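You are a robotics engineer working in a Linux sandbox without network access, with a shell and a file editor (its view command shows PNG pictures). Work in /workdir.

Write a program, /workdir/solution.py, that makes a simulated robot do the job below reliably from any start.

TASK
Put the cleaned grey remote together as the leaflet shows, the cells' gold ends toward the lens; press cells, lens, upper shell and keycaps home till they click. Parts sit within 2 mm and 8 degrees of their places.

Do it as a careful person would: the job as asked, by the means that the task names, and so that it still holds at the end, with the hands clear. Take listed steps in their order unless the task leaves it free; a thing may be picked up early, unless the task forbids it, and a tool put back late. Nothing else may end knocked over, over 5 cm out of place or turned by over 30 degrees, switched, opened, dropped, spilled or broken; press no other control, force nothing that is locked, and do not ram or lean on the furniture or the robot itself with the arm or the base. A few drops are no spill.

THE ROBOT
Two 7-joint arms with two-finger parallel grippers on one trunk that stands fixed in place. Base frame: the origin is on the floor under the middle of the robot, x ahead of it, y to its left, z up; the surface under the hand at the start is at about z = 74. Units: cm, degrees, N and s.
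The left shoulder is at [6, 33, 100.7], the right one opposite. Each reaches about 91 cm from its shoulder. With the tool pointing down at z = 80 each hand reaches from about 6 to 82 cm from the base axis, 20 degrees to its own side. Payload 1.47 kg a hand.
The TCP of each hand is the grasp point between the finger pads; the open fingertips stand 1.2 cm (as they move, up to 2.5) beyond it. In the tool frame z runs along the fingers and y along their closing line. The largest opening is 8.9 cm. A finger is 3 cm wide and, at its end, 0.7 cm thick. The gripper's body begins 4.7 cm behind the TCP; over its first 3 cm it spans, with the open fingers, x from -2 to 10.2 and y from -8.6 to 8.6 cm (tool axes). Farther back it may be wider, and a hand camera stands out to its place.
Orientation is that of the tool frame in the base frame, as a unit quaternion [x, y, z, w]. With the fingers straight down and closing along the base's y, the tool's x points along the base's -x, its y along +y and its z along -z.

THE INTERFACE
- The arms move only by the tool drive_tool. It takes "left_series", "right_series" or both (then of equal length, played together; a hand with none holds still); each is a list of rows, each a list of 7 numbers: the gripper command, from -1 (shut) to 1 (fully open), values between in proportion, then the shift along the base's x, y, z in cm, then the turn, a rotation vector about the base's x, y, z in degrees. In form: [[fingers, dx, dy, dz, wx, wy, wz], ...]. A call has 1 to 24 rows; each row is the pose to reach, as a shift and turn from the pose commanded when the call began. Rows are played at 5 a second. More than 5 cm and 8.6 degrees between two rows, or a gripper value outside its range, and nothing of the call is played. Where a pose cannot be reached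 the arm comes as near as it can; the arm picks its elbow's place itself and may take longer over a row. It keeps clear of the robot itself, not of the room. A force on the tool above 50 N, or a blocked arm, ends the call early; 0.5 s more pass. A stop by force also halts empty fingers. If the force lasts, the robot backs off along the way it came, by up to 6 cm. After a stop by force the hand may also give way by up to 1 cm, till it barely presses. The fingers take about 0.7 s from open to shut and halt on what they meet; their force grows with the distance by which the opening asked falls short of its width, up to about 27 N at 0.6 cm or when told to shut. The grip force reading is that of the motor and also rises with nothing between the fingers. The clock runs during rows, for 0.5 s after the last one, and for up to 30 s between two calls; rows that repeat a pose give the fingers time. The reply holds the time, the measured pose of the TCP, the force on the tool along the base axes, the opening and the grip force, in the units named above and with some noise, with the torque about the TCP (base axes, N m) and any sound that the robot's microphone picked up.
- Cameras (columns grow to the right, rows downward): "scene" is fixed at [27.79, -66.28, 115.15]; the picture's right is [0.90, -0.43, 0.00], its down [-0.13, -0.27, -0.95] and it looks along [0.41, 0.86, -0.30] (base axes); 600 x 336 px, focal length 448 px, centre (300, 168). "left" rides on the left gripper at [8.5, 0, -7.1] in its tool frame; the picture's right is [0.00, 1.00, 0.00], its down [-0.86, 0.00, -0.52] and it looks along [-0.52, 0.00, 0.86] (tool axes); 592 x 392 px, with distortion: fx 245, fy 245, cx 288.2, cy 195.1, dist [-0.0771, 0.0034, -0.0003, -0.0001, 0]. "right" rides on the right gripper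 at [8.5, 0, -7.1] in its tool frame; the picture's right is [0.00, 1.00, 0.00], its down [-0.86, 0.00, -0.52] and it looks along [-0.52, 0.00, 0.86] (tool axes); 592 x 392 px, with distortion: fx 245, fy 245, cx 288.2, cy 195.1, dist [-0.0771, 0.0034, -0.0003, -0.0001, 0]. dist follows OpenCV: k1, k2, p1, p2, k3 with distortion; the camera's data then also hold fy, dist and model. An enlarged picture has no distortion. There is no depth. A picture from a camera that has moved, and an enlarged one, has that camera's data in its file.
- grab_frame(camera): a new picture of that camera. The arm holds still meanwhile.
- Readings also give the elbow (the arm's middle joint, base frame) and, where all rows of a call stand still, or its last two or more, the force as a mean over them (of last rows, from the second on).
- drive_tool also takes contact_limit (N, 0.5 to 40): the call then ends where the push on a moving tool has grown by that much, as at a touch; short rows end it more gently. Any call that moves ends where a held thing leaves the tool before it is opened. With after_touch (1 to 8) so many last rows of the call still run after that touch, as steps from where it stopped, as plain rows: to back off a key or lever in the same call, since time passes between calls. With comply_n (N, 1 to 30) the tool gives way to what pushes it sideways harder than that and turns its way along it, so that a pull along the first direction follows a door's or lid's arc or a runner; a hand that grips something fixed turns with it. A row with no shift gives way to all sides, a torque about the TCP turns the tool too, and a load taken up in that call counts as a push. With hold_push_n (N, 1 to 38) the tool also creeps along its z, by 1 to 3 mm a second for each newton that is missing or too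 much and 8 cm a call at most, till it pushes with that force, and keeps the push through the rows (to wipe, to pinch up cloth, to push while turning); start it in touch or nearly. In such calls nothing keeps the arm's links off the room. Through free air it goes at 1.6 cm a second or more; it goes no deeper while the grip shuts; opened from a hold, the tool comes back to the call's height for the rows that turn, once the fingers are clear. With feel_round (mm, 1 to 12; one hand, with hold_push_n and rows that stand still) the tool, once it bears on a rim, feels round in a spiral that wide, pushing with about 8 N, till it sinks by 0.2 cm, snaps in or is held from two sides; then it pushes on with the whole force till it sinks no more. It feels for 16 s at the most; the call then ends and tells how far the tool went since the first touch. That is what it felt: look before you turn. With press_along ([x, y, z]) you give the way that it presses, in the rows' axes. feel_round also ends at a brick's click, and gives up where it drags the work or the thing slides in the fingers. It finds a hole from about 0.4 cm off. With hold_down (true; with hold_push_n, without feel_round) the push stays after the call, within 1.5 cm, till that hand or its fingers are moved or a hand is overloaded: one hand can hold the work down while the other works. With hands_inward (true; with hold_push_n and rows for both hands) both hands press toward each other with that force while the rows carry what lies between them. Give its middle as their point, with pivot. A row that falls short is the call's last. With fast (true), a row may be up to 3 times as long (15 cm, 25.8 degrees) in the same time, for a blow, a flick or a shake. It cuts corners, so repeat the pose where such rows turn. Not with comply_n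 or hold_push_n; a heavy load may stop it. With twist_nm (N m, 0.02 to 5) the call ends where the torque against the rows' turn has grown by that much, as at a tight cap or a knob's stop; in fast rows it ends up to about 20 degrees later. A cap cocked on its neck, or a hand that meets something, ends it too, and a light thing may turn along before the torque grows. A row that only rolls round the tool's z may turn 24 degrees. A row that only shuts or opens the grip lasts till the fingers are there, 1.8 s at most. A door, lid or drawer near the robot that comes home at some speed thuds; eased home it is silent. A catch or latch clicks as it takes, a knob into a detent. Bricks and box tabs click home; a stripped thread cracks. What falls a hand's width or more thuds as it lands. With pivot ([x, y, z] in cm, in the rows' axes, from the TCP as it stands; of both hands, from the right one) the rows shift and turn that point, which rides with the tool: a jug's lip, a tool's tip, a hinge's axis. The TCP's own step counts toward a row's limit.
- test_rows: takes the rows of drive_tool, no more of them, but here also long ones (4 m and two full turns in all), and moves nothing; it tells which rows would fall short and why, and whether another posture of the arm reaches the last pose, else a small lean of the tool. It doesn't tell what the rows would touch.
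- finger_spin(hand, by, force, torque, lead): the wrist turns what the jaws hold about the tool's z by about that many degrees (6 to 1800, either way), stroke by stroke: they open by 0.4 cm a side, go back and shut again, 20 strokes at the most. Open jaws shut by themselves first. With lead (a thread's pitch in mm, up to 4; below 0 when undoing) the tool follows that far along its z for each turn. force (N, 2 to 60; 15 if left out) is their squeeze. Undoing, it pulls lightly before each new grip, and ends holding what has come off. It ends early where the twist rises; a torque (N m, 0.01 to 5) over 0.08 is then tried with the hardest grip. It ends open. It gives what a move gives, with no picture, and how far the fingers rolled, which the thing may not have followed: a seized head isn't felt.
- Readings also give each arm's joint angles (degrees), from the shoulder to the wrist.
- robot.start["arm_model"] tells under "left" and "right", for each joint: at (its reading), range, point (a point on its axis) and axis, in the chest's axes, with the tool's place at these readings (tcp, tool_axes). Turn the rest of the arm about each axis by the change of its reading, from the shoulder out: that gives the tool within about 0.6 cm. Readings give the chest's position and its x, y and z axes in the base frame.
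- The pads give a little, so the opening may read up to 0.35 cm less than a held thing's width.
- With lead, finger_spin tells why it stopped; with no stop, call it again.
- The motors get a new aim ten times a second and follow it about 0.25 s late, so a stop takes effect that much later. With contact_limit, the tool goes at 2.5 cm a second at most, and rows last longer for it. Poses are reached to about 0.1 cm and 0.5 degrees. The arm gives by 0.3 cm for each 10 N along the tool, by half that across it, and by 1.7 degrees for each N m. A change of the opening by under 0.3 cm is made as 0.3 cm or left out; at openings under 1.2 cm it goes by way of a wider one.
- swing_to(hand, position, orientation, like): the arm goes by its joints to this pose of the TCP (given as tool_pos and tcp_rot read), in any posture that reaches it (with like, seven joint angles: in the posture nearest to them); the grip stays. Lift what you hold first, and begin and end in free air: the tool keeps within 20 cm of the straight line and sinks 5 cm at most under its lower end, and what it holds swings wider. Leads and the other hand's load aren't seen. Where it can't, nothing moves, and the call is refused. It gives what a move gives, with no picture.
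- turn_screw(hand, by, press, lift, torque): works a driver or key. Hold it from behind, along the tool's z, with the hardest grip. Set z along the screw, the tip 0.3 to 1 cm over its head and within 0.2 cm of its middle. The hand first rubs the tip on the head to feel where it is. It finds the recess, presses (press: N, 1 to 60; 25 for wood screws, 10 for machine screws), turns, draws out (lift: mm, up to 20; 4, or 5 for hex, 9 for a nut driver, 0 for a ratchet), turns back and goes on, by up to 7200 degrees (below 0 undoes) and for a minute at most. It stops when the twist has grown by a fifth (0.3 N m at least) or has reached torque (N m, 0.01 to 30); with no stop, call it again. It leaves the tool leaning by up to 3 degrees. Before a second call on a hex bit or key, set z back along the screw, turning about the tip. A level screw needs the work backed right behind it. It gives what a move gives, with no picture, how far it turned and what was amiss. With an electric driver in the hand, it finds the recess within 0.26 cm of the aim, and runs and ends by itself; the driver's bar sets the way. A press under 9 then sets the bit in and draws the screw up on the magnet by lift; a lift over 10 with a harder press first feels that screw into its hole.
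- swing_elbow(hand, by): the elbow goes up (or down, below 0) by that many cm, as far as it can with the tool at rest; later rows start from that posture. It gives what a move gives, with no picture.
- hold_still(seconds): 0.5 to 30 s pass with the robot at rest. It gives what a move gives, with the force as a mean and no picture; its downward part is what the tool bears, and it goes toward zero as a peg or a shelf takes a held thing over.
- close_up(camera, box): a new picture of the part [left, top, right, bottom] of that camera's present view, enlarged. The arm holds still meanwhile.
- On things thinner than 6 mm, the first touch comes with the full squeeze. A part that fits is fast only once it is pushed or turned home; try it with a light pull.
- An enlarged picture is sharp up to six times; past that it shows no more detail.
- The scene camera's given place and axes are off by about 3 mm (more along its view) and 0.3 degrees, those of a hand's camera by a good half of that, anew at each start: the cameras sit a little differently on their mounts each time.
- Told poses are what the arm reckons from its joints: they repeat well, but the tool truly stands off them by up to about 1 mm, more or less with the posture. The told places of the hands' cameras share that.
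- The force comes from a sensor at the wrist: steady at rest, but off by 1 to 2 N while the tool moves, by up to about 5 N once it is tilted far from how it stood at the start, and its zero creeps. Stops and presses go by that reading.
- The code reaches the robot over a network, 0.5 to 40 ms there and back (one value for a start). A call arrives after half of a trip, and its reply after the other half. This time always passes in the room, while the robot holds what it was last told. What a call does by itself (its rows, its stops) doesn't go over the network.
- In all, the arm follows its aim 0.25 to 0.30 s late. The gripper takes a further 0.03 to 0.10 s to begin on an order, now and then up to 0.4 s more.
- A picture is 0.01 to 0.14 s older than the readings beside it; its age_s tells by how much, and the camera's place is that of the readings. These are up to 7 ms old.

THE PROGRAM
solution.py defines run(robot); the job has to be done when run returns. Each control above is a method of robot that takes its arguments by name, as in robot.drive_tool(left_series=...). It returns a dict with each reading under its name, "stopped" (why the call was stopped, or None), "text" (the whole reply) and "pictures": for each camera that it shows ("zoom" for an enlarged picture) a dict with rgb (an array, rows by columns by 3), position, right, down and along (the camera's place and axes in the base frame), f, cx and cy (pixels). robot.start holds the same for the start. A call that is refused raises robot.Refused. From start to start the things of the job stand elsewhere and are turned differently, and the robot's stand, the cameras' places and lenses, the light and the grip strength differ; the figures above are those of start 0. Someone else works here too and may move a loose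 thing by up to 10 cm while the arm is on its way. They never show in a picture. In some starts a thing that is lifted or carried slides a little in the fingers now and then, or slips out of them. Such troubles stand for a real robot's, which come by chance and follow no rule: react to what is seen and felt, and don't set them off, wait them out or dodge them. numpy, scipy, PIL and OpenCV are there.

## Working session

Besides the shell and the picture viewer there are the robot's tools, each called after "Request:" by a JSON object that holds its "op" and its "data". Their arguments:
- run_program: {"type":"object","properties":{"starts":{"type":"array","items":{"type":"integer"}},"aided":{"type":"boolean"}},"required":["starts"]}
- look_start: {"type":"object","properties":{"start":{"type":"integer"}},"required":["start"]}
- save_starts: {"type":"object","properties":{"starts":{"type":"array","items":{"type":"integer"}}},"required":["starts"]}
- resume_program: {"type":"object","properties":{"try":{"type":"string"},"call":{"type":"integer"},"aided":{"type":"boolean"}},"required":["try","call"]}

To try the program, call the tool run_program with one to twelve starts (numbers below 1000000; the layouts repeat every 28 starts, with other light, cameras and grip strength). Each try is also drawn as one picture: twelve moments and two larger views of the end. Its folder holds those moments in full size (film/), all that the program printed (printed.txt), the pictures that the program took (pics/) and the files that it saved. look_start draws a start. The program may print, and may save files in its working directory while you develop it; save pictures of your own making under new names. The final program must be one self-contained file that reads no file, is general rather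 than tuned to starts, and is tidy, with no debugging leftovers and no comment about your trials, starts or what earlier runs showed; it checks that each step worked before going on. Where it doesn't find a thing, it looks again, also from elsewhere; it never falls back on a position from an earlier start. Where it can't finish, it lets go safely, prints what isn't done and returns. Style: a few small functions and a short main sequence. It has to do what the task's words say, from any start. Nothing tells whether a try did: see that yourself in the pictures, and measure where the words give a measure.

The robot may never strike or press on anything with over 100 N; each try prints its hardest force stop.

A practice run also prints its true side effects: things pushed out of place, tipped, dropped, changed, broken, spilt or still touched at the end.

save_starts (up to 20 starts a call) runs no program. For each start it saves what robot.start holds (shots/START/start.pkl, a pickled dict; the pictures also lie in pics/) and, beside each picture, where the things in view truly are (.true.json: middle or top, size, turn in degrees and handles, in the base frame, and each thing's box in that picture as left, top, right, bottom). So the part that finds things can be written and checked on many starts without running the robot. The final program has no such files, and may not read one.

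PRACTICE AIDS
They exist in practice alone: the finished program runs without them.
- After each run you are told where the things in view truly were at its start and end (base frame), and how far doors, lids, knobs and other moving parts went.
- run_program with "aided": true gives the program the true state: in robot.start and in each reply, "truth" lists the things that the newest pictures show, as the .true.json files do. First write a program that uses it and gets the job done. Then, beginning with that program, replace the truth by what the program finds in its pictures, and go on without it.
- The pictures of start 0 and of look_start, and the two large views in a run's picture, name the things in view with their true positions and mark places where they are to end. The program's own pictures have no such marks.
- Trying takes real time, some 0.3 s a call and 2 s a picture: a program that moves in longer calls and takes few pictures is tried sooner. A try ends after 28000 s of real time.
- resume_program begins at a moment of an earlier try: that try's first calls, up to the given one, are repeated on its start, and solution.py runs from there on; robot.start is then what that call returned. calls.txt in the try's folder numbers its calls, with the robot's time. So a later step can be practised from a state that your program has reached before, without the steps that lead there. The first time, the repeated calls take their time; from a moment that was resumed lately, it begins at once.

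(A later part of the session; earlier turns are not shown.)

```bash
cd /workdir && cat src/3_parts.py src/4_see.py
```

```text
# ---------------------------------------------------------------- the parts

class Shape:
    """A convex body about its middle, with x along it and z up.

    `foot` and `top` are its bevels, of which a fine one shows as a single line, and `turns` counts the ways
    round that it fits. `marks` are further outlines that show from above, `bands` those that run round it.
    """

    def __init__(self, size, radius=0, foot=0, top=0, turns=1, marks=(), bands=(), solid=True):
        self.size, self.radius, self.bevel = np.array(size, float), radius, foot
        self.turns = spin(Z, np.arange(turns) * 360 / turns)
        self.round, self.big, self.thin = turns > 4, max(size) > 10, min(size) < 0.5
        length, width, height = size
        levels = [(foot, -height / 2), (0, foot - height / 2), (0, height / 2 - top), (top, height / 2)]
        self.points, drawn = (
            np.unique(np.vstack([ring(length - 2 * b, width - 2 * b, max(radius - b, 0), z) for b, z in some]).round(6), axis=0)
            for some in (levels, levels if top > 0.045 else levels[:2] + [(top / 2, (height - top) / 2)]))
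        hull = ConvexHull(drawn)
        normal = hull.equations[:, :3]
        lines = [(*drawn[np.delete(hull.simplices[i], k)], normal[i], normal[j])
                 for (i, k), j in np.ndenumerate(hull.neighbors)
                 if solid and i < j and angle(normal[i], normal[j]) > 1]
        marks, bands = ([(a, b) for loop in loops for a, b in zip(loop, np.roll(loop, 1, 0)) if norm(a - b) > 1e-4]
                        for loops in (marks, bands))
        lines += [(a, b, Z, Z) for a, b in marks] + [(a, b, *[unit(np.cross(a - b, Z))] * 2) for a, b in bands]
        step, rows = 0.04 + length / 150, []
        for a, b, left, right in lines:
            n = int(np.ceil(norm(b - a) / step))
            rows += [(a + (b - a) * (k + 0.5) / n, (b - a) / n / step, left, right) for k in range(n)]
        self.stations = np.array(rows)
        self.crease = abs(angle(self.stations[:, 2], self.stations[:, 3]) - 12) > 11.5

    def edges(self, view, frame):
        """Points on the lines that a view shows, and the lines' directions there."""
        point, along, left, right = self.stations.transpose(1, 0, 2)
        sight = put(inv(frame), [view.eye]) - point
        a, b = (sight * left).sum(1) > 0, (sight * right).sum(1) > 0
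        shown = (a != b) | (a & self.crease)
        return point[shown], along[shown]


class Tray(Shape):
    """Lines on blocks that hide one another."""

    def __init__(self, size, blocks, marks):
        super().__init__(size, marks=marks, solid=False)
        self.blocks, self.relief = blocks, Relief(blocks, 0)

    def edges(self, view, frame):
        point, along = self.stations[:, 0], self.stations[:, 1]
        sight = put(inv(frame), [view.eye]) - point
        way = point[:, None] + (sight / sight[:, 2:])[:, None] * np.arange(0.15, 1.8, 0.15)[:, None]
        shown = (way[..., 2] > self.relief.at(way)).all(1)
        return point[shown], along[shown]


def mirrored(*rows):
    """Level rectangles, given by length, width, height and middle, and their mirror images."""
    return [ring(length, width, 0, z, (x, side)) for length, width, z, x, y in rows for side in {y, -y}]


PINS = (6.6, 0), (-6.6, -1.2)
POCKETS = {6.9: (1.68, 1.68, 0.84), 3.2: (3.68, 1.59, 0.79), -0.9: (1.69, 1.69, 0.35),
           -3.7: (1.68, 1.68, 0.84), -6.5: (1.68, 1.68, 0.84)}
CONTACTS = [*product((6.9, 4.2, 2.2, -0.9, -3.7), (1.4, -1.4)), (-6.5, 1.4), (-5.8, -1.4)]

CELL = Shape((1.044, 1.044, 4.35), 0.522, 0.055, 0.05, turns=24, bands=[disc(1.044, 0.745)])
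GOLD_END = 1.46 * Z
LENS = Shape((2, 0.8, 0.895), 0.1, 0.072, 0.03, turns=2)
ROUND = Shape((1.6, 1.6, 1.3), 0.8, 0.1, 0.082, turns=24)
SQUARE = Shape((1.6, 1.6, 1.32), 0.3, 0.11, 0.044, turns=4)
LONG = Shape((3.6, 1.5, 1.31), 0.75, 0.105, 0.044, turns=2)
BOARD = Shape((15, 4.4, 0.2), 0.3, marks=[disc(0.54, 0.1, c) for c in PINS] + [disc(0.87, 0.1, c) for c in CONTACTS])
KEY_MAT = Shape((15, 4.4, 0.3), 0.3, marks=[disc(0.54, 0.15, c) for c in PINS] + [disc(0.78, 0.15, c) for c in CONTACTS])
UPPER = Shape((17.6, 5.8, 1.5), 0.9, marks=[ring(*POCKETS[x], 0.75, (x, y)) for x in POCKETS for y in (1.4, -1.4)])
SUPPORTS = mirrored(*((0.8, 2.5, 0, x, 0) for x in (4.38, -4.38)))
WORK_MAT = Shape((62, 24, MAT - TABLE))

# The lower shell in its jig. Its frame has the origin on the work mat and x toward the lens.
SIDES = 1, -1
JIG = mirrored((11.9, 0.83, 0.78, 0, 3.35), (0.73, 3.2, 0.35, 9.2, 0), (0.73, 3.2, 0.72, -9.2, 0))
FLOOR = [ring(17.6, 5.8, 0.9, 0.3)]
WALLS = mirrored((17.4, 0.5, 1.2, 0, 2.65), (0.5, 1.8, 1.2, 8.55, 1.95), (0.5, 5.6, 1.2, -8.55, 0))
RIBS = mirrored((15.1, 0.165, 1.5, 0, 2.53), (0.22, 0.75, 1.5, 8.47, 1.5), (0.2, 3.83, 1.5, -8.47, 0))
CLIPS = mirrored(*((0.59, 0.23, 0.81, x, y) for x in (-1.42, -4.62) for y in (0.405, 1.795)),
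                 *((0.175, 0.785, 1.17, x, 1.1) for x in (-0.65, -5.365)))
POSTS = [disc(0.49, 1.51, c) for c in ((2, 1.7), (2, -1.7), (-6.6, 1.4))] + [disc(0.9, 1.5, c) for c in PINS]
LABELS = mirrored(*((length, width, 0.3, x, 1.1) for length, width, x in (
    (1.46, 1.04, -1.55), (2.91, 1.04, -3.735), (0.635, 0.15, -1.54), (0.15, 0.635, -1.54), (0.15, 0.645, -4.655))))
RIM = np.vstack([ring(17.6, 5.8, 0.9, 1.2), [(8.8, -1.035, 1.2), (8.3, -1.035, 1.2)],
                 ring(16.6, 4.8, 0.45, 1.2)[::-1], [(8.3, 1.035, 1.2), (8.8, 1.035, 1.2)]])
LOWER = Tray((17.6, 5.8, 2.4), JIG + FLOOR + WALLS + RIBS + CLIPS + POSTS + [disc(0.5, 2.1, c) for c in PINS],
             JIG + RIBS + CLIPS + POSTS + LABELS + [RIM] + [block * [1, 1, 0] for block in JIG + FLOOR])

# The leaflet's steps. `seat` is in the lower shell's frame. A part that clicks stands `proud` of it
# until it is pressed, and where the fingers have no room it may be let go from `drop` higher.
Part = namedtuple('Part', 'name shape colour seat proud drop')
STEPS = [Part('cell', CELL, 'gold', pose([-3.04, 1.08 * s, 0.825]) @ spin(Y, 90), 0.45, 0.05) for s in SIDES]
STEPS += [Part('lens', LENS, 'red', pose([8.44, 0, 0.75]) @ spin(Z, 90), 0.1, 0.68),
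          Part('circuit board', BOARD, 'green', pose([0, 0, 1.6]), 0, 0.25),
          Part('key mat', KEY_MAT, 'cream', pose([0, 0, 1.85]), 0, 0.1),
          Part('upper shell', UPPER, 'grey', pose([0, 0, 1.95]), 0.1, 0)]
STEPS += [Part(colour + ' keycap', shape, colour, pose([x, y, 2.95]), 0.1, 0) for colour, shape, x, y in (
    ('black', ROUND, 6.9, -1.4), ('red', ROUND, 6.9, 1.4), ('green', LONG, 3.2, -1.4), ('blue', LONG, 3.2, 1.4),
    ('yellow', SQUARE, -0.9, -1.4), ('orange', SQUARE, -0.9, 1.4), ('white', ROUND, -3.7, 1.4),
    ('white', ROUND, -3.7, -1.4), ('white', ROUND, -6.5, 1.4), ('white', ROUND, -6.5, -1.4))]


# ---------------------------------------------------------------- seeing

# Bounds on a pixel's share of red, its share of green, green less blue, and its brightness (the mat's: 1).
COLOURS = {
    'teal': ((0.0, 0.33), (0.325, 0.40), (-0.07, 0.07), (0.1, 9)),
    'wood': ((0.445, 0.58), (0.295, 0.35), (0.08, 0.19), (0.5, 9)),
    'blue': ((0.0, 0.36), (0.2, 0.36), (-1, -0.075), (0.1, 9)),
    'green': ((0.0, 0.42), (0.41, 1), (0.08, 1), (0.1, 9)),
    'red': ((0.40, 1), (0.0, 0.29), (-1, 0.12), (0.1, 9)),
    'orange': ((0.58, 1), (0.22, 0.315), (0.16, 1), (0.3, 9)),
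    'yellow': ((0.44, 1), (0.368, 0.5), (0.24, 1), (0.3, 9)),
    'gold': ((0.44, 0.62), (0.325, 0.368), (0.185, 0.32), (0.4, 9)),
    'white': ((0.345, 0.445), (0.31, 0.355), (0, 0.115), (0.75, 9)),
    'cream': ((0.345, 0.445), (0.31, 0.365), (0.068, 0.125), (0.5, 9)),
    'grey': ((0.345, 0.445), (0.31, 0.355), (0.015, 0.066), (0.75, 9)),
    'black': ((0.335, 0.49), (0.29, 0.37), (-0.03, 0.14), (0, 0.78))}
TEAL = np.array([0.275, 0.356, 0.369])
COMPASS = disc(2, 0)[:, :2].reshape(4, 9, 2)[:, :8].reshape(-1, 2).astype(np.float32)
RANDOM = np.random.default_rng(0)


class View:
    """An enlarged picture of a point, from a hand's camera."""

    def __init__(self, picture, arm, point):
        self.arm, self.tool, self.opening = arm, arm.tool, arm.opening
        self.offset = np.zeros(3)
        self.axes = np.array([picture['right'], picture['down'], picture['along']]).T
        self.f, self.centre = picture['f'], np.array([picture['cx'], picture['cy']])
        sight = (point - self.eye) @ self.axes
        self.scale = self.f / sight[2]      # pixels to the cm
        self.aim = unit(np.array([np.cross(Y, sight), np.cross(sight, np.cross(Y, sight)), sight])).T
        self.rgb = cv2.GaussianBlur(picture['rgb'].astype(np.float32), (0, 0), 0.7)
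        self.grain = 0.3 + np.median(norm(self.rgb[2:] - self.rgb[:-2], axis=2))
        self.clear = np.zeros(self.rgb.shape[:2], np.uint8)
        self.clear[3:-3, 3:-3] = 1

    @property
    def eye(self):
        return put(self.tool, [self.arm.camera])[0] + self.offset

    def project(self, points):
        q = (points - self.eye) @ self.axes
        return q[..., :2] / np.maximum(q[..., 2:], 0.5) * self.f + self.centre

    def ray(self, uv):
        return unit(np.insert((np.array(uv, float) - self.centre) / self.f, 2, 1, -1) @ self.axes.T)

    def on_level(self, uv, z):
        ray = self.ray(uv)
        return self.eye + ray * (z - self.eye[2]) / np.minimum(ray[..., 2:], -0.1)

    def from_hand(self):
        """The same view in the tool's frame."""
        view = copy(self)
        view.axes, view.tool = self.tool[:3, :3].T @ self.axes, np.eye(4)
        return view

    def shifted(self, by):
        """The same view with the camera moved across and along its line of sight."""
        view = copy(self)
        view.offset = self.axes @ self.aim @ by
        return view

    def without(self, blocks=()):
        """The same view with what the fingers and these convex bodies hide left out."""
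        view, cover = copy(self), np.zeros_like(self.clear)
        for block in [*blocks, *(put(self.tool, b) for b in finger_blocks(self.opening))]:
            fill(cover, self.project(block), 1)
        view.clear = self.clear & (1 - cv2.dilate(cover, np.ones((7, 7))))
        return view

    def mask(self, colour):
        rgb = cv2.GaussianBlur(self.rgb, (0, 0), 0.8) * self.arm.gain + 1e-3
        bright = rgb.sum(2)
        r, g, b = rgb.transpose(2, 0, 1) / bright
        within = [(low < v) & (v < high) for v, (low, high) in zip((r, g, g - b, bright), COLOURS[colour])]
        return np.all(within, 0) & (self.clear > 0)


def across(view, edges, frame, reach):
    """Looks across a model's lines in a picture. Per point: how a step of the frame and a shift of the camera
    move it across its line, the length that it stands for, and the contrast at each half pixel up to `reach`."""
    points, along = edges(view, frame)
    points, along = put(frame, points), along @ frame[:3, :3].T
    pixel = np.clip(view.project(points), 0, np.array(view.clear.shape[::-1]) - 1).astype(int)
    shown = view.clear[pixel[:, 1], pixel[:, 0]] > 0
    length = norm(np.cross(along, unit(points - view.eye)), axis=1) * shown
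    shown[0] = True
    points, along, uv = points[shown], along[shown], view.project(points[shown])
    tangent = unit(view.project(points + 0.01 * along) - uv)
    normal = tangent[:, ::-1] * [1, -1]
    line = uv[:, None] + np.arange(-reach - 1.5, reach + 1.6, 0.5)[:, None] * normal[:, None]
    profile = sum(cv2.remap(view.rgb, (line + t * tangent[:, None]).astype(np.float32), None, cv2.INTER_LINEAR,
                            borderMode=cv2.BORDER_REPLICATE) for t in np.arange(-4.5, 5, 1.5)) / 7
    gradient = np.stack([((view.project(points + 0.001 * a) - uv) * normal).sum(1) / 0.001 for a in (X, Y, Z)], 1)
    return (np.c_[gradient, np.cross(points - frame[:3, 3], gradient), -gradient @ view.axes @ view.aim], length[shown],
            norm(profile[:, 4:] - profile[:, :-4], axis=2) / view.grain)


def peaks(contrast):
    before, here, after = contrast[:, :-2], contrast[:, 1:-1], contrast[:, 2:]
    return np.where((here >= before) & (here > after), here ** 2 / (here ** 2 + 9), 0)


def vote(view, edges, frame, reach):
    """The camera's sideways shift, up to `reach` cm, that brings most of a model's lines onto edges."""
    pixels = np.ceil(reach * view.scale)
    gradient, length, contrast = across(view, edges, frame, pixels)
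    merit = np.pad(gaussian_filter1d(peaks(contrast), 3) * length[:, None], [(0, 0), (1, 1)])
    shifts = lattice(*[np.linspace(-reach, reach, 25)] * 2, [0])
    at = np.clip(2 * (shifts @ gradient[:, 6:].T + pixels) + 1.5, 0, merit.shape[1] - 1).astype(int)
    votes = merit[np.arange(len(merit)), at].sum(1) * (1 - 0.2 * (shifts ** 2).sum(1) / reach ** 2)
    return shifts[votes.argmax()]


def match(view, edges, frame, reach):
    """Per point of a model's lines: its gradient, the way to the nearest edge, that edge's strength, and its length."""
    gradient, length, contrast = across(view, edges, frame, reach)
    s = np.arange(-reach, reach + 0.1, 0.5)
    merit = peaks(contrast) * np.exp(-1.5 * (s / reach) ** 2)
    rows, best = np.arange(len(merit)), merit.argmax(1)
    before, here, after = (contrast[rows, best + k] for k in range(3))
    offset = s[best] + np.clip(0.25 * (before - after) / np.minimum(before - 2 * here + after, -1e-6), -0.5, 0.5)
    return np.c_[gradient, offset, (merit[rows, best] > 0) * (1 - 1 / (1 + (here / 1.5) ** 4)), length]


Fit = namedtuple('Fit', 'pose share evidence shifts')
FLAT, FREE = [0.2, 0.2, 0.005, 0.02, 0.02, 5], [0.2, 0.2, 0.2, 8, 8, 8]       # spreads for `fit`


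def fit(views, edges, guess, spread, reaches=(0.25,), depth=0.1):
    """Draws a model's lines onto the edges in the views, from up to `reach` cm away.

    `spread` tells how far the pose is likely to be from the guess (three shifts, three turns), and `depth`
    how far a camera is off along its line of sight. Several views may also be a little off sideways.
    """
    frame, n = guess, len(views)
    prior = np.r_[spread[:3], np.radians(spread[3:]), ([0.05 if n > 1 else 1e-4] * 2 + [depth]) * n] ** -2.0
    for reach in reaches:
        shifts = np.array([vote(view, edges, frame, reach) for view in views])
        for share in (0.6, 0.45, 0.3, 0.15, 0, 0):
            pixels = [max(3, round(reach * share * view.scale)) for view in views]
            found = [match(view.shifted(s), edges, frame, r) for view, s, r in zip(views, shifts, pixels)]
            offset, strength, length = np.vstack(found)[:, 9:].T
            gradient = np.c_[np.vstack(found)[:, :6], block_diag(*[f[:, 6:9] for f in found])]
            soft, step = np.repeat(pixels, [len(f) for f in found]) / 3, np.zeros(6 + 3 * n)
            for k in (2, 1.3, 1):
                weight = 0.2 * strength * length / (1 + ((offset - gradient @ step) / (k * soft)) ** 2) ** 2
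                step = np.linalg.solve(gradient.T * weight @ gradient + np.diag(prior), gradient.T @ (weight * offset)
                                       + prior * np.r_[between(frame, guess), -shifts.ravel()])
            frame, shifts = moved(frame, step[:6]), shifts + step[6:].reshape(n, 3)
    seen = strength * np.exp(-((offset - gradient @ step) / 1.2) ** 2)
    return Fit(frame, seen @ length / (length.sum() + 10), (seen - 0.5) @ length - prior[6:] @ shifts.ravel() ** 2 / 2, shifts)


def overlap(view, sums, points, frames):
    """Sums a picture over the outline of a convex body in many poses; `sums` run along its rows."""
    uv = view.project(put(frames, points)).astype(np.float32)
    corner = np.take_along_axis(uv, (COMPASS @ uv.transpose(0, 2, 1)).argmax(2)[..., None], 1)
    side = np.roll(corner, -1, 1) - corner
    top, height = corner[..., 1].min(1), np.ptp(corner[..., 1], axis=1)
    y = top[:, None] + height[:, None] * np.linspace(0.025, 0.975, 20, dtype=np.float32)
    down, up = side[..., 1] > 0.01, side[..., 1] < -0.01
    x = corner[..., :1] + (y[:, None] - corner[..., 1:]) * (side[..., 0] / np.where(down | up, side[..., 1], 1))[..., None]
    ends = np.where(down[..., None], x, 1e4).min(1), np.where(up[..., None], x, -1e4).max(1)
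    right, left = (cv2.remap(sums, e, y, cv2.INTER_LINEAR, borderMode=cv2.BORDER_REPLICATE) for e in ends)
    return (right - left).mean(1) * height


def evolve(score, frames, spread):
    """Breeds the best-scoring pose from a crowd of them."""
    for size in np.geomspace(1, 0.07, 12):
        frames = np.repeat(frames[np.argsort(-score(frames))[:15]], 10, 0)
        steps = RANDOM.normal(size=(len(frames), 6)) * size * spread
        steps *= RANDOM.random(steps.shape) < 0.6
        steps[::10] = 0
        frames = moved(frames, steps)
    return frames[score(frames).argmax()]


def patches(view, colour, z):
    """Outline and area of each patch of a colour, as seen on the level z."""
    mask = cv2.morphologyEx(view.mask(colour).astype(np.uint8), cv2.MORPH_OPEN, np.ones((5, 5)))
    for contour in cv2.findContours(mask, cv2.RETR_CCOMP, cv2.CHAIN_APPROX_NONE)[0]:
        if cv2.contourArea(contour, True) < 0:
            outline = view.on_level(contour[:, 0], z)
            yield outline, cv2.contourArea(outline[:, :2].astype(np.float32))


def rectangle(points, z):
    """Pose of the smallest rectangle round some points, with x along it."""
    centre, (a, b), turn = cv2.minAreaRect(points[:, :2].astype(np.float32))
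    return pose([*centre, z]) @ spin(Z, turn + 90 * (b > a))


def regions(views):
    """The work mat's outline, and for every big thing its outline and the area of each colour on it."""
    corner, step = np.array([35, -50]), 0.15
    y, x = np.mgrid[:730, :440] * step
    ground = np.dstack([x + corner[0], y + corner[1], 0 * x + MAT + 0.3])
    seen = {colour: np.zeros(x.shape, np.uint8) for colour in ('any', 'teal', 'wood', 'green', 'cream', 'grey')}
    for view in views:
        uv = view.project(ground).astype(np.float32)
        for colour, layer in seen.items():
            layer |= cv2.remap(view.clear if colour == 'any' else np.uint8(view.mask(colour)), uv, None, cv2.INTER_NEAREST)
    solid = cv2.morphologyEx(seen['any'] & (1 - (seen['teal'] | seen['wood'])), cv2.MORPH_OPEN, np.ones((3, 3)))
    for contour in cv2.findContours(solid, cv2.RETR_EXTERNAL, cv2.CHAIN_APPROX_SIMPLE)[0]:
        cv2.drawContours(solid, [contour], 0, 1, -1)
    solid = cv2.morphologyEx(solid, cv2.MORPH_OPEN, cv2.getStructuringElement(cv2.MORPH_ELLIPSE, (17, 17)))
    count, labels = cv2.connectedComponents(solid)
    mat = cv2.morphologyEx(seen['teal'], cv2.MORPH_OPEN, np.ones((19, 19)))
    return ground[mat > 0], [(ground[labels == k], {c: seen[c][labels == k].sum() * step ** 2 for c in seen}) for k in range(1, count)]


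def middle(views, colour, near):
    """Where the lines of sight through the nearest patch of a colour meet."""
    a, b = np.diag([1e-4, 1e-4, 0.01]), np.array([1e-4, 1e-4, 0.01]) * near
    for view in views:
        centres = [outline.mean(0) for outline, area in patches(view, colour, near[2]) if 0.25 < area < 15]
        if centres:
            ray = unit(min(centres, key=lambda c: norm(c - near)) - view.eye)
            a, b = a + np.eye(3) - np.outer(ray, ray), b + view.eye - ray * (ray @ view.eye)
    return np.linalg.solve(a, b)


def colour_score(shape, colour, views, near):
    """A function that tells how well poses of a part cover its colours in the views, in square cm."""
    paint = [(colour, shape.points)]
    if shape is CELL:
        paint = [('gold', np.maximum(shape.points, [-9, -9, 0.75])), ('black', np.minimum(shape.points, [9, 9, 0.75]))]
    layers = [(view, np.cumsum(view.mask(c) - 0.3 * view.clear, 1, np.float32), points,
               (norm(view.eye - near) / view.f) ** 2 / len(views)) for view in views for c, points in paint]
    return lambda frames: sum(scale * overlap(view, sums, points, frames) for view, sums, points, scale in layers)


def flatten(shape, frame):
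    """The nearest pose in which a part lies flat on the table, the work mat or, if it is a plate, its supports."""
    up = frame[2, :3]
    faces = np.array([unit(up * [1, 1, 0]), Z] if shape.round else [X, Y, Z])
    face = frame[:3, :3] @ faces[abs(faces @ up).argmax()]
    frame = moved(frame, np.r_[0, 0, 0, unit(np.cross(face * face[2], Z)) * np.arccos(min(1, abs(face[2])))])
    bottom = put(frame, shape.points)[:, 2].min() + shape.size[2] / 2 * (shape is LOWER)
    rises = np.array([TABLE, MAT, MAT + SUPPORT * shape.thin]) - bottom
    return pose(min(rises, key=abs) * Z) @ frame


def locate_big(shape, colour, views, guess):
    """Fits for a big part either way round, near a guess or else wherever its colour shows."""
    def both_ways(frame):
        fits = [fit(views, shape.edges, frame @ spin(Z, turn), [0.4] * 3 + [3] * 3, (0.45, 0.2)) for turn in (0, 180)]
        return sorted(fits, key=lambda result: -result.evidence)

    options = [both_ways(guess)]
    if options[0][0].share < 0.65 and shape is not LOWER:
        score, spread = colour_score(shape, colour, views, guess[:3, 3]), np.array([1, 1, 0.5, 0.2, 0.1, 0.1])
        start = pose([*guess[:2, 3], MAT + 1.2], guess[:3, :3])
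        options += [both_ways(evolve(score, moved(start, 3 * spread * RANDOM.normal(size=(500, 6))), spread)) for _ in range(4)]
    return both_ways(max(options, key=lambda fits: fits[0].evidence)[0].pose)


def locate(shape, colour, views, near, guess=None):
    """Fits for the ways that a small part may lie, the likeliest first."""
    centre, score = middle(views, colour, near), colour_score(shape, colour, views, near)

    def judge(guess, flat, reaches):
        result = fit(views, shape.edges, *((flatten(shape, guess), FLAT) if flat else (guess, FREE)), reaches)
        odds = 15 * score(result.pose[None])[0] + 7 * flat + 3 * (result.pose[2, 2] > 0.9)
        return result._replace(evidence=result.evidence + len(views) * odds), flat

    rough = [] if guess is None else [judge(guess, False, (0.6, 0.25))]
    for attitude, flat in product((np.eye(4), spin(X, 90), spin(Y, 90)), (True, False)):
        spread = np.array([0.2, 0.2, 0.2, 0 if flat else 0.3, 0 if flat else 0.3, 0.2])
        frames = pose(centre) @ spin(Z, RANDOM.uniform(0, 360, 200)) @ attitude @ pose(-GOLD_END * (shape is CELL))
        frame = evolve(score, moved(frames, RANDOM.normal(size=(200, 6)) * spread), spread)
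        rough.append(judge(frame, flat, (0.6, 0.25)))
    rough.sort(key=lambda pair: -pair[0].evidence)
    rolls = pose(GOLD_END) @ spin(X, [0, 180]) @ pose(-GOLD_END) if shape is CELL else spin(X, range(0, 360, 90 if shape is LENS else 180))
    fine = [judge(result.pose @ roll, flat, (0.25, 0.15)) for result, flat in rough[:3] for roll in rolls]
    return sorted((result for result, _ in rough + fine), key=lambda result: -result.evidence)


def at_rest(views, shape, frame):
    """A fitted pose, made quite flat where it nearly is."""
    flat = flatten(shape, frame)
    step = between(frame, flat)
    if not -0.25 - 0.1 * shape.big < step[2] < 0.35 or norm(step[3:]) * shape.size.max() > 0.15 + 0.3 * shape.big:
        return frame
    return fit(views, shape.edges, flat, FLAT, (0.2,)).pose
```

```bash
cd /workdir && cat src/5_plan.py
```

```text
# ---------------------------------------------------------------- planning

HOVER = 3.5         # height of a hand over its goal before it goes down
DETOUR = 11         # cost above which a part is rather laid down and gripped anew


def hand_points(arm):
    """Points on the hand and on what it holds."""
    held = put(inv(arm.load.grip), arm.load.thing.shape.points[::3]) if arm.load else np.zeros((0, 3))
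    return np.vstack([BODY, finger_points(arm.opening, 0)[::3], held])


def travel(arm, goal, relief):
    """Swings the hand to a pose, by way of higher ones where it would come near something."""
    best = None
    for lift in (0, 3, 7, 12, 18):
        ends = np.array([pose(unit(SHOULDER[arm.side] + 40 * Z - t[:3, 3]) * lift) @ t for t in (arm.tool, goal)])
        q, strain = postures(arm.side, ends)
        if not lift:
            q[0], strain[0] = arm.joints, 0
        if np.isfinite(strain).all():
            gaps = relief.gap(tool_at(arm.side, np.linspace(q[0], q[1], 30)), hand_points(arm))
            room = min(0, gaps.min() - min(1.3, gaps[0] - 0.25, gaps[-1] - 0.25))
            if best is None or room > best[0]:
                best = room, lift, ends, q[1]
    if best is None or best[0] < -0.6:
        raise Trouble(f'no clear way for the {arm.side} arm')
    _, lift, ends, joints = best
    if lift:
        arm.line(ends[0])
    arm.swing(ends[1], joints)
    if lift:
        arm.line(goal)


def viewpoint(arm, point, distance, slant, earlier, relief):
    """Cost and tool pose of a slanting look at a point, from another side than the earlier views."""
    bearing, tilt, yaw, back, aside = RANDOM.uniform([0, 0, 0, -2, -35], [360, 45, 360, 22, 35], (3000, 5)).T
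    frames = spin(Z, bearing) @ spin(Y, tilt) @ spin(Z, yaw) @ DOWN
    sight = (frames @ spin(Y, -back) @ spin(X, aside))[:, :3, 2]
    tools = pose(point - distance * sight) @ frames @ pose(-CAMERA)
    q, cost = postures(arm.side, tools)
    cost += abs(q - arm.joints).max(1) / 120 + abs(angle(sight, -Z) - slant) / 8
    for view in earlier:
        cost += np.maximum(0, 1.6 * slant - angle(sight, point - view.eye)) / 12
    line = point - sight[:, None] * np.linspace(1.5, distance, 20)[:, None]
    cost += 3 * np.clip(0.7 - (line[..., 2] - relief.at(line)).min(1), 0, 2)
    cost[relief.gap(tools, hand_points(arm)) < 1.6] = np.inf
    return cost.min(), tools[cost.argmin()]


def grips(shape):
    """For each way to shut the fingers on a part: its width there, tool poses in its frame and their costs."""
    facings = [*spin(X, [0, 90, -90])] + [spin(Z, 90)] * int(shape.size[0] > shape.size[1])
    rolls, asides = np.arange(0, 360, 7.5), (0, -0.6, 0.6, -1.0, 1.0, -1.2)
    if shape.big:
        facings, rolls, asides = spin(Z, [0, 180]), rolls[abs(rolls - 180) < 40], np.arange(-6, 6.5, 1)
    for facing in facings:
        across = shape.points @ facing[:3, 1]
        width, face = 2 * across.max(), shape.points[across > across.max() - 0.002]
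        endwise = shape.round and abs(facing[2, 1]) > 0.9
        roll, aside, beyond = lattice([0] if endwise else rolls, asides, np.arange(-0.3, 0.46, 0.075)).T
        tools = facing @ spin(Y, roll) @ pose(np.c_[-aside * (not shape.big), 0 * roll, beyond - tip(width)])
        touch = put(inv(tools), lattice(*np.linspace(face.min(0), face.max(0), 5).T))
        bite = np.minimum(1.4 - abs(touch[..., 0]), tip(width) - 0.1 - touch[..., 2]).max(1)
        tools[:, 0, 3] += aside * shape.big
        cost = 12 * np.maximum(0, 0.55 - bite) ** 2 + 0.5 * abs(aside) - 0.5 * np.minimum(bite, 1)
        firm = bite > (0.18 if shape.big else 0.05)
        yield width, tools[firm], cost[firm]


def reach(frames, holds, fingers, relief, drop, whim):
    """Per arm and grip: the least cost among a part's like poses, and the tool pose that has it."""
    tools = frames[:, None] @ holds
    tilt = angle(tools[..., :3, 2], -Z)
    gap = np.full(tilt.shape, -np.inf)
    gap[tilt < 55] = relief.gap(tools[tilt < 55], fingers)
    free = gap >= -drop
    free[free] = relief.gap(tools[free], BODY) > 0.7
    tight = np.clip(np.minimum(gap[free], 0) - relief.gap(tools[free], fingers + 0.18 * np.sign(fingers) * [1, 1, 0]), 0, 0.5)
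    costs = tilt[free] / 30 + 4 * np.maximum(0, 0.25 - gap[free]) + 3 * tight
    costs += ((tools[free] - frames[0])[:, :3, 1:] * whim * RANDOM.normal(size=(3, 3))).sum((1, 2))
    options = {}
    for side in SHOULDER:
        cost = np.full(tilt.shape, np.inf)
        cost[free] = costs + np.maximum(postures(side, tools[free])[1], postures(side, pose(HOVER * Z) @ tools[free])[1])
        best = cost.argmin(0), np.arange(len(holds))
        options[side] = cost[best], tools[best]
    return options


def landing(part, frames):
    """How many tippings from upright a part will lie when let go in these poses, and how near it is to falling otherwise."""
    half, up = part.shape.size / 2, np.vstack([part.seat[2, :3], frames[:, 2, :3]])
    if part.shape.round:
        up = np.c_[norm(up[:, :2], axis=1), 0 * up[:, 0], up[:, 2]]
    face = np.eye(3)[(abs(up) / half).argmax(1)] * np.sign(up)
    lean = (abs(up) * (face == 0) / (half - part.shape.bevel)).max(1) / (up * face / half).sum(1)
    return 1 - face[1:] @ face[0], lean[1:]


def off_mat(mat, points):
    """How far points lie beyond the work mat."""
    return norm(np.maximum(0, abs((points - mat[:3, 3]) @ mat[:3, :2]) - WORK_MAT.size[:2] / 2), axis=-1)


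def free_spots(relief):
    """Places with level ground all round."""
    spots = lattice(np.arange(40, 73, 3), np.arange(-39, 40, 3), [0])
    heights = relief.at(spots[:, None] + lattice(*[np.arange(-4.5, 5, 0.75)] * 2, [0]))
    spots[:, 2] = heights.max(1)
    return spots[(np.ptp(heights, axis=1) < 0.02) & (spots[:, 2] < MAT + 0.02)]


def laying(side, part, width, holds, costs, relief, origin, seat):
    """The best way to lay a part down: its cost, the grip's index and the tool pose.

    A big part goes back to its origin, a small one onto a free spot near that, as near upright as may be.
    """
    spots, fingers, best = free_spots(relief), finger_points(width, 0.3), (np.inf, 0, None)
    if part.shape.big:
        cost, tools = reach(origin @ spin(Z, [0, 180]), holds, fingers, relief, 0.4, 0)[side]
        i = (costs + cost).argmin()
        return (costs + cost)[i], i, tools[i]
    shoulder = min(SHOULDER.values(), key=lambda s: norm(s - seat[:3, 3]))
    spot_cost = norm(spots - origin[:3, 3], axis=1) / 40 + np.maximum(0, norm((spots - shoulder)[:, :2], axis=1) - 60) / 3
    spot_cost += 0.3 * RANDOM.random(len(spots))
    spot, yaw = lattice(range(len(spots)), [0, -25, 25, -60, 60]).reshape(-1, 2).T
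    spot = spot.astype(int)
    for tilt in np.r_[-15:46:7.5, 50:66:3]:
        tool = spin(Y, -tilt) @ DOWN
        frames = tool @ inv(holds)
        tippings, lean = landing(part, frames)
        low = put(frames, part.shape.points)[..., 2].min(1)
        fall = np.maximum(0, low - put(tool, fingers)[:, 2].min() + 0.06)
        cost = costs + 10 * tippings + 8 * fall + 2 * lean + 25 * np.maximum(0, lean - 0.55) + 20 * (fall > 0.3)
        i = cost.argmin()
        if cost[i] < best[0] and len(spots):
            centred = pose([*-frames[i, :2, 3], fall[i] - low[i]]) @ tool
            tools = pose(spots[spot]) @ spin(Z, heading(side, spots[spot]) + yaw) @ centred
            strain = np.maximum(postures(side, tools)[1], postures(side, pose(HOVER * Z) @ tools)[1])
            total = cost[i] + strain + spot_cost[spot] + np.where(relief.gap(tools, BODY) > 0.5, 0, np.inf)
            best = min(best, (total.min(), i, tools[total.argmin()]), key=lambda b: b[0])
    return best


Move = namedtuple('Move', 'cost side thing width slack grip pick place direct')


def plan(part, thing, seat, relief, busy, whim, slack=0.3):
    """How to take a part straight to its seat, or else to a place from where that is easier; None without room.

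    `busy` is the arm at work, `whim` how far the choice is left to chance, and `slack` the room
    between each open finger and the part.
    """
    shape, frame, picks, moves = part.shape, thing.pose, [], []
    for width, holds, costs in grips(shape):
        take = reach(frame @ shape.turns, holds, finger_points(width, slack), relief, 0.02 if shape.thin else -0.03, whim)
        give = reach(pose(part.proud * Z) @ seat @ shape.turns, holds, finger_points(width, 0), relief, part.drop + 1e-3, whim)
        lengthwise = part.drop and abs(part.seat[0] @ holds[0, :, 1]) > 0.9      # no room for that in the lower shell
        for side in SHOULDER:
            cost = costs + take[side][0] + 0.7 * (side != busy)
            free = np.isfinite(cost)
            picks.append((side, width, holds[free], cost[free], take[side][1][free]))
            cost = cost + give[side][0] + (np.inf if lengthwise else 0)
            i = cost.argmin()
            moves.append(Move(cost[i], side, thing, width, slack, holds[i], take[side][1][i], give[side][1][i], True))
    if min(move.cost for move in moves) > DETOUR:
        for side, width, holds, costs, tools in (pick for pick in picks if len(pick[2])):
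            cost, i, place = laying(side, part, width, holds, costs, relief, thing.origin, seat)
            moves.append(Move(cost + DETOUR, side, thing, width, slack, holds[i], tools[i], place, False))
    move = min(moves, key=lambda m: m.cost)
    if np.isfinite(move.cost):
        return move
    return plan(part, thing, seat, relief, busy, whim, 0.1) if slack > 0.2 else None


def dragging(thing, relief, mat):
    """The level stroke that takes a part to where it has the most room, best of all partly over the mat's edge."""
    def sunk(points):
        return np.clip(relief.at(points) - points[..., 2], 0, 1.5)

    body = put(thing.pose, lattice(*[np.linspace(-1, 1, 13)] * 3) * np.maximum(0, thing.shape.size / 2 - 0.3))
    around = (body[::5, None] + disc(3.6, -0.6)[::4]).reshape(-1, 3)
    strokes = np.vstack([disc(2 * length, 0) for length in (range(3, 14, 2) if thing.shape.big else (2.5,))])
    blocked = np.mean([sunk(share * strokes[:, None] + body).max(1) for share in np.linspace(0.1, 1, 10)], 0)
    cost = blocked + sunk(strokes[:, None] + around).mean(1) + off_mat(mat, thing.place + strokes) / 3
    return strokes[(cost + 0.05 * RANDOM.random(len(cost))).argmin()]


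def pressing(side, point, facing, relief):
    """Cost and tool pose that put the shut fingertips on a point."""
    options = [(0, x) for x in (0, -0.6, 0.6, -1, 1)] + [(t, -1.4 * np.sign(t)) for t in (-20, -10, 10, 20, 30)]
    yaw, tilt, aside = np.array([(yaw, *option) for yaw in range(0, 360, 45) for option in options]).T
    tools = pose(point, facing) @ spin(Z, yaw) @ spin(Y, -tilt) @ DOWN @ pose(np.c_[-aside, 0 * yaw, 0 * yaw - tip(0)])
    cost = postures(side, tools)[1] + abs(tilt) / 20 + abs(aside) / 2 + (yaw % 90) / 30
    cost += 10 * np.clip(0.2 - relief.gap(tools, finger_points(0, 0.1)), 0, None)
    return cost + np.where(relief.gap(tools, BODY) > 0.7, 0, np.inf), tools
```

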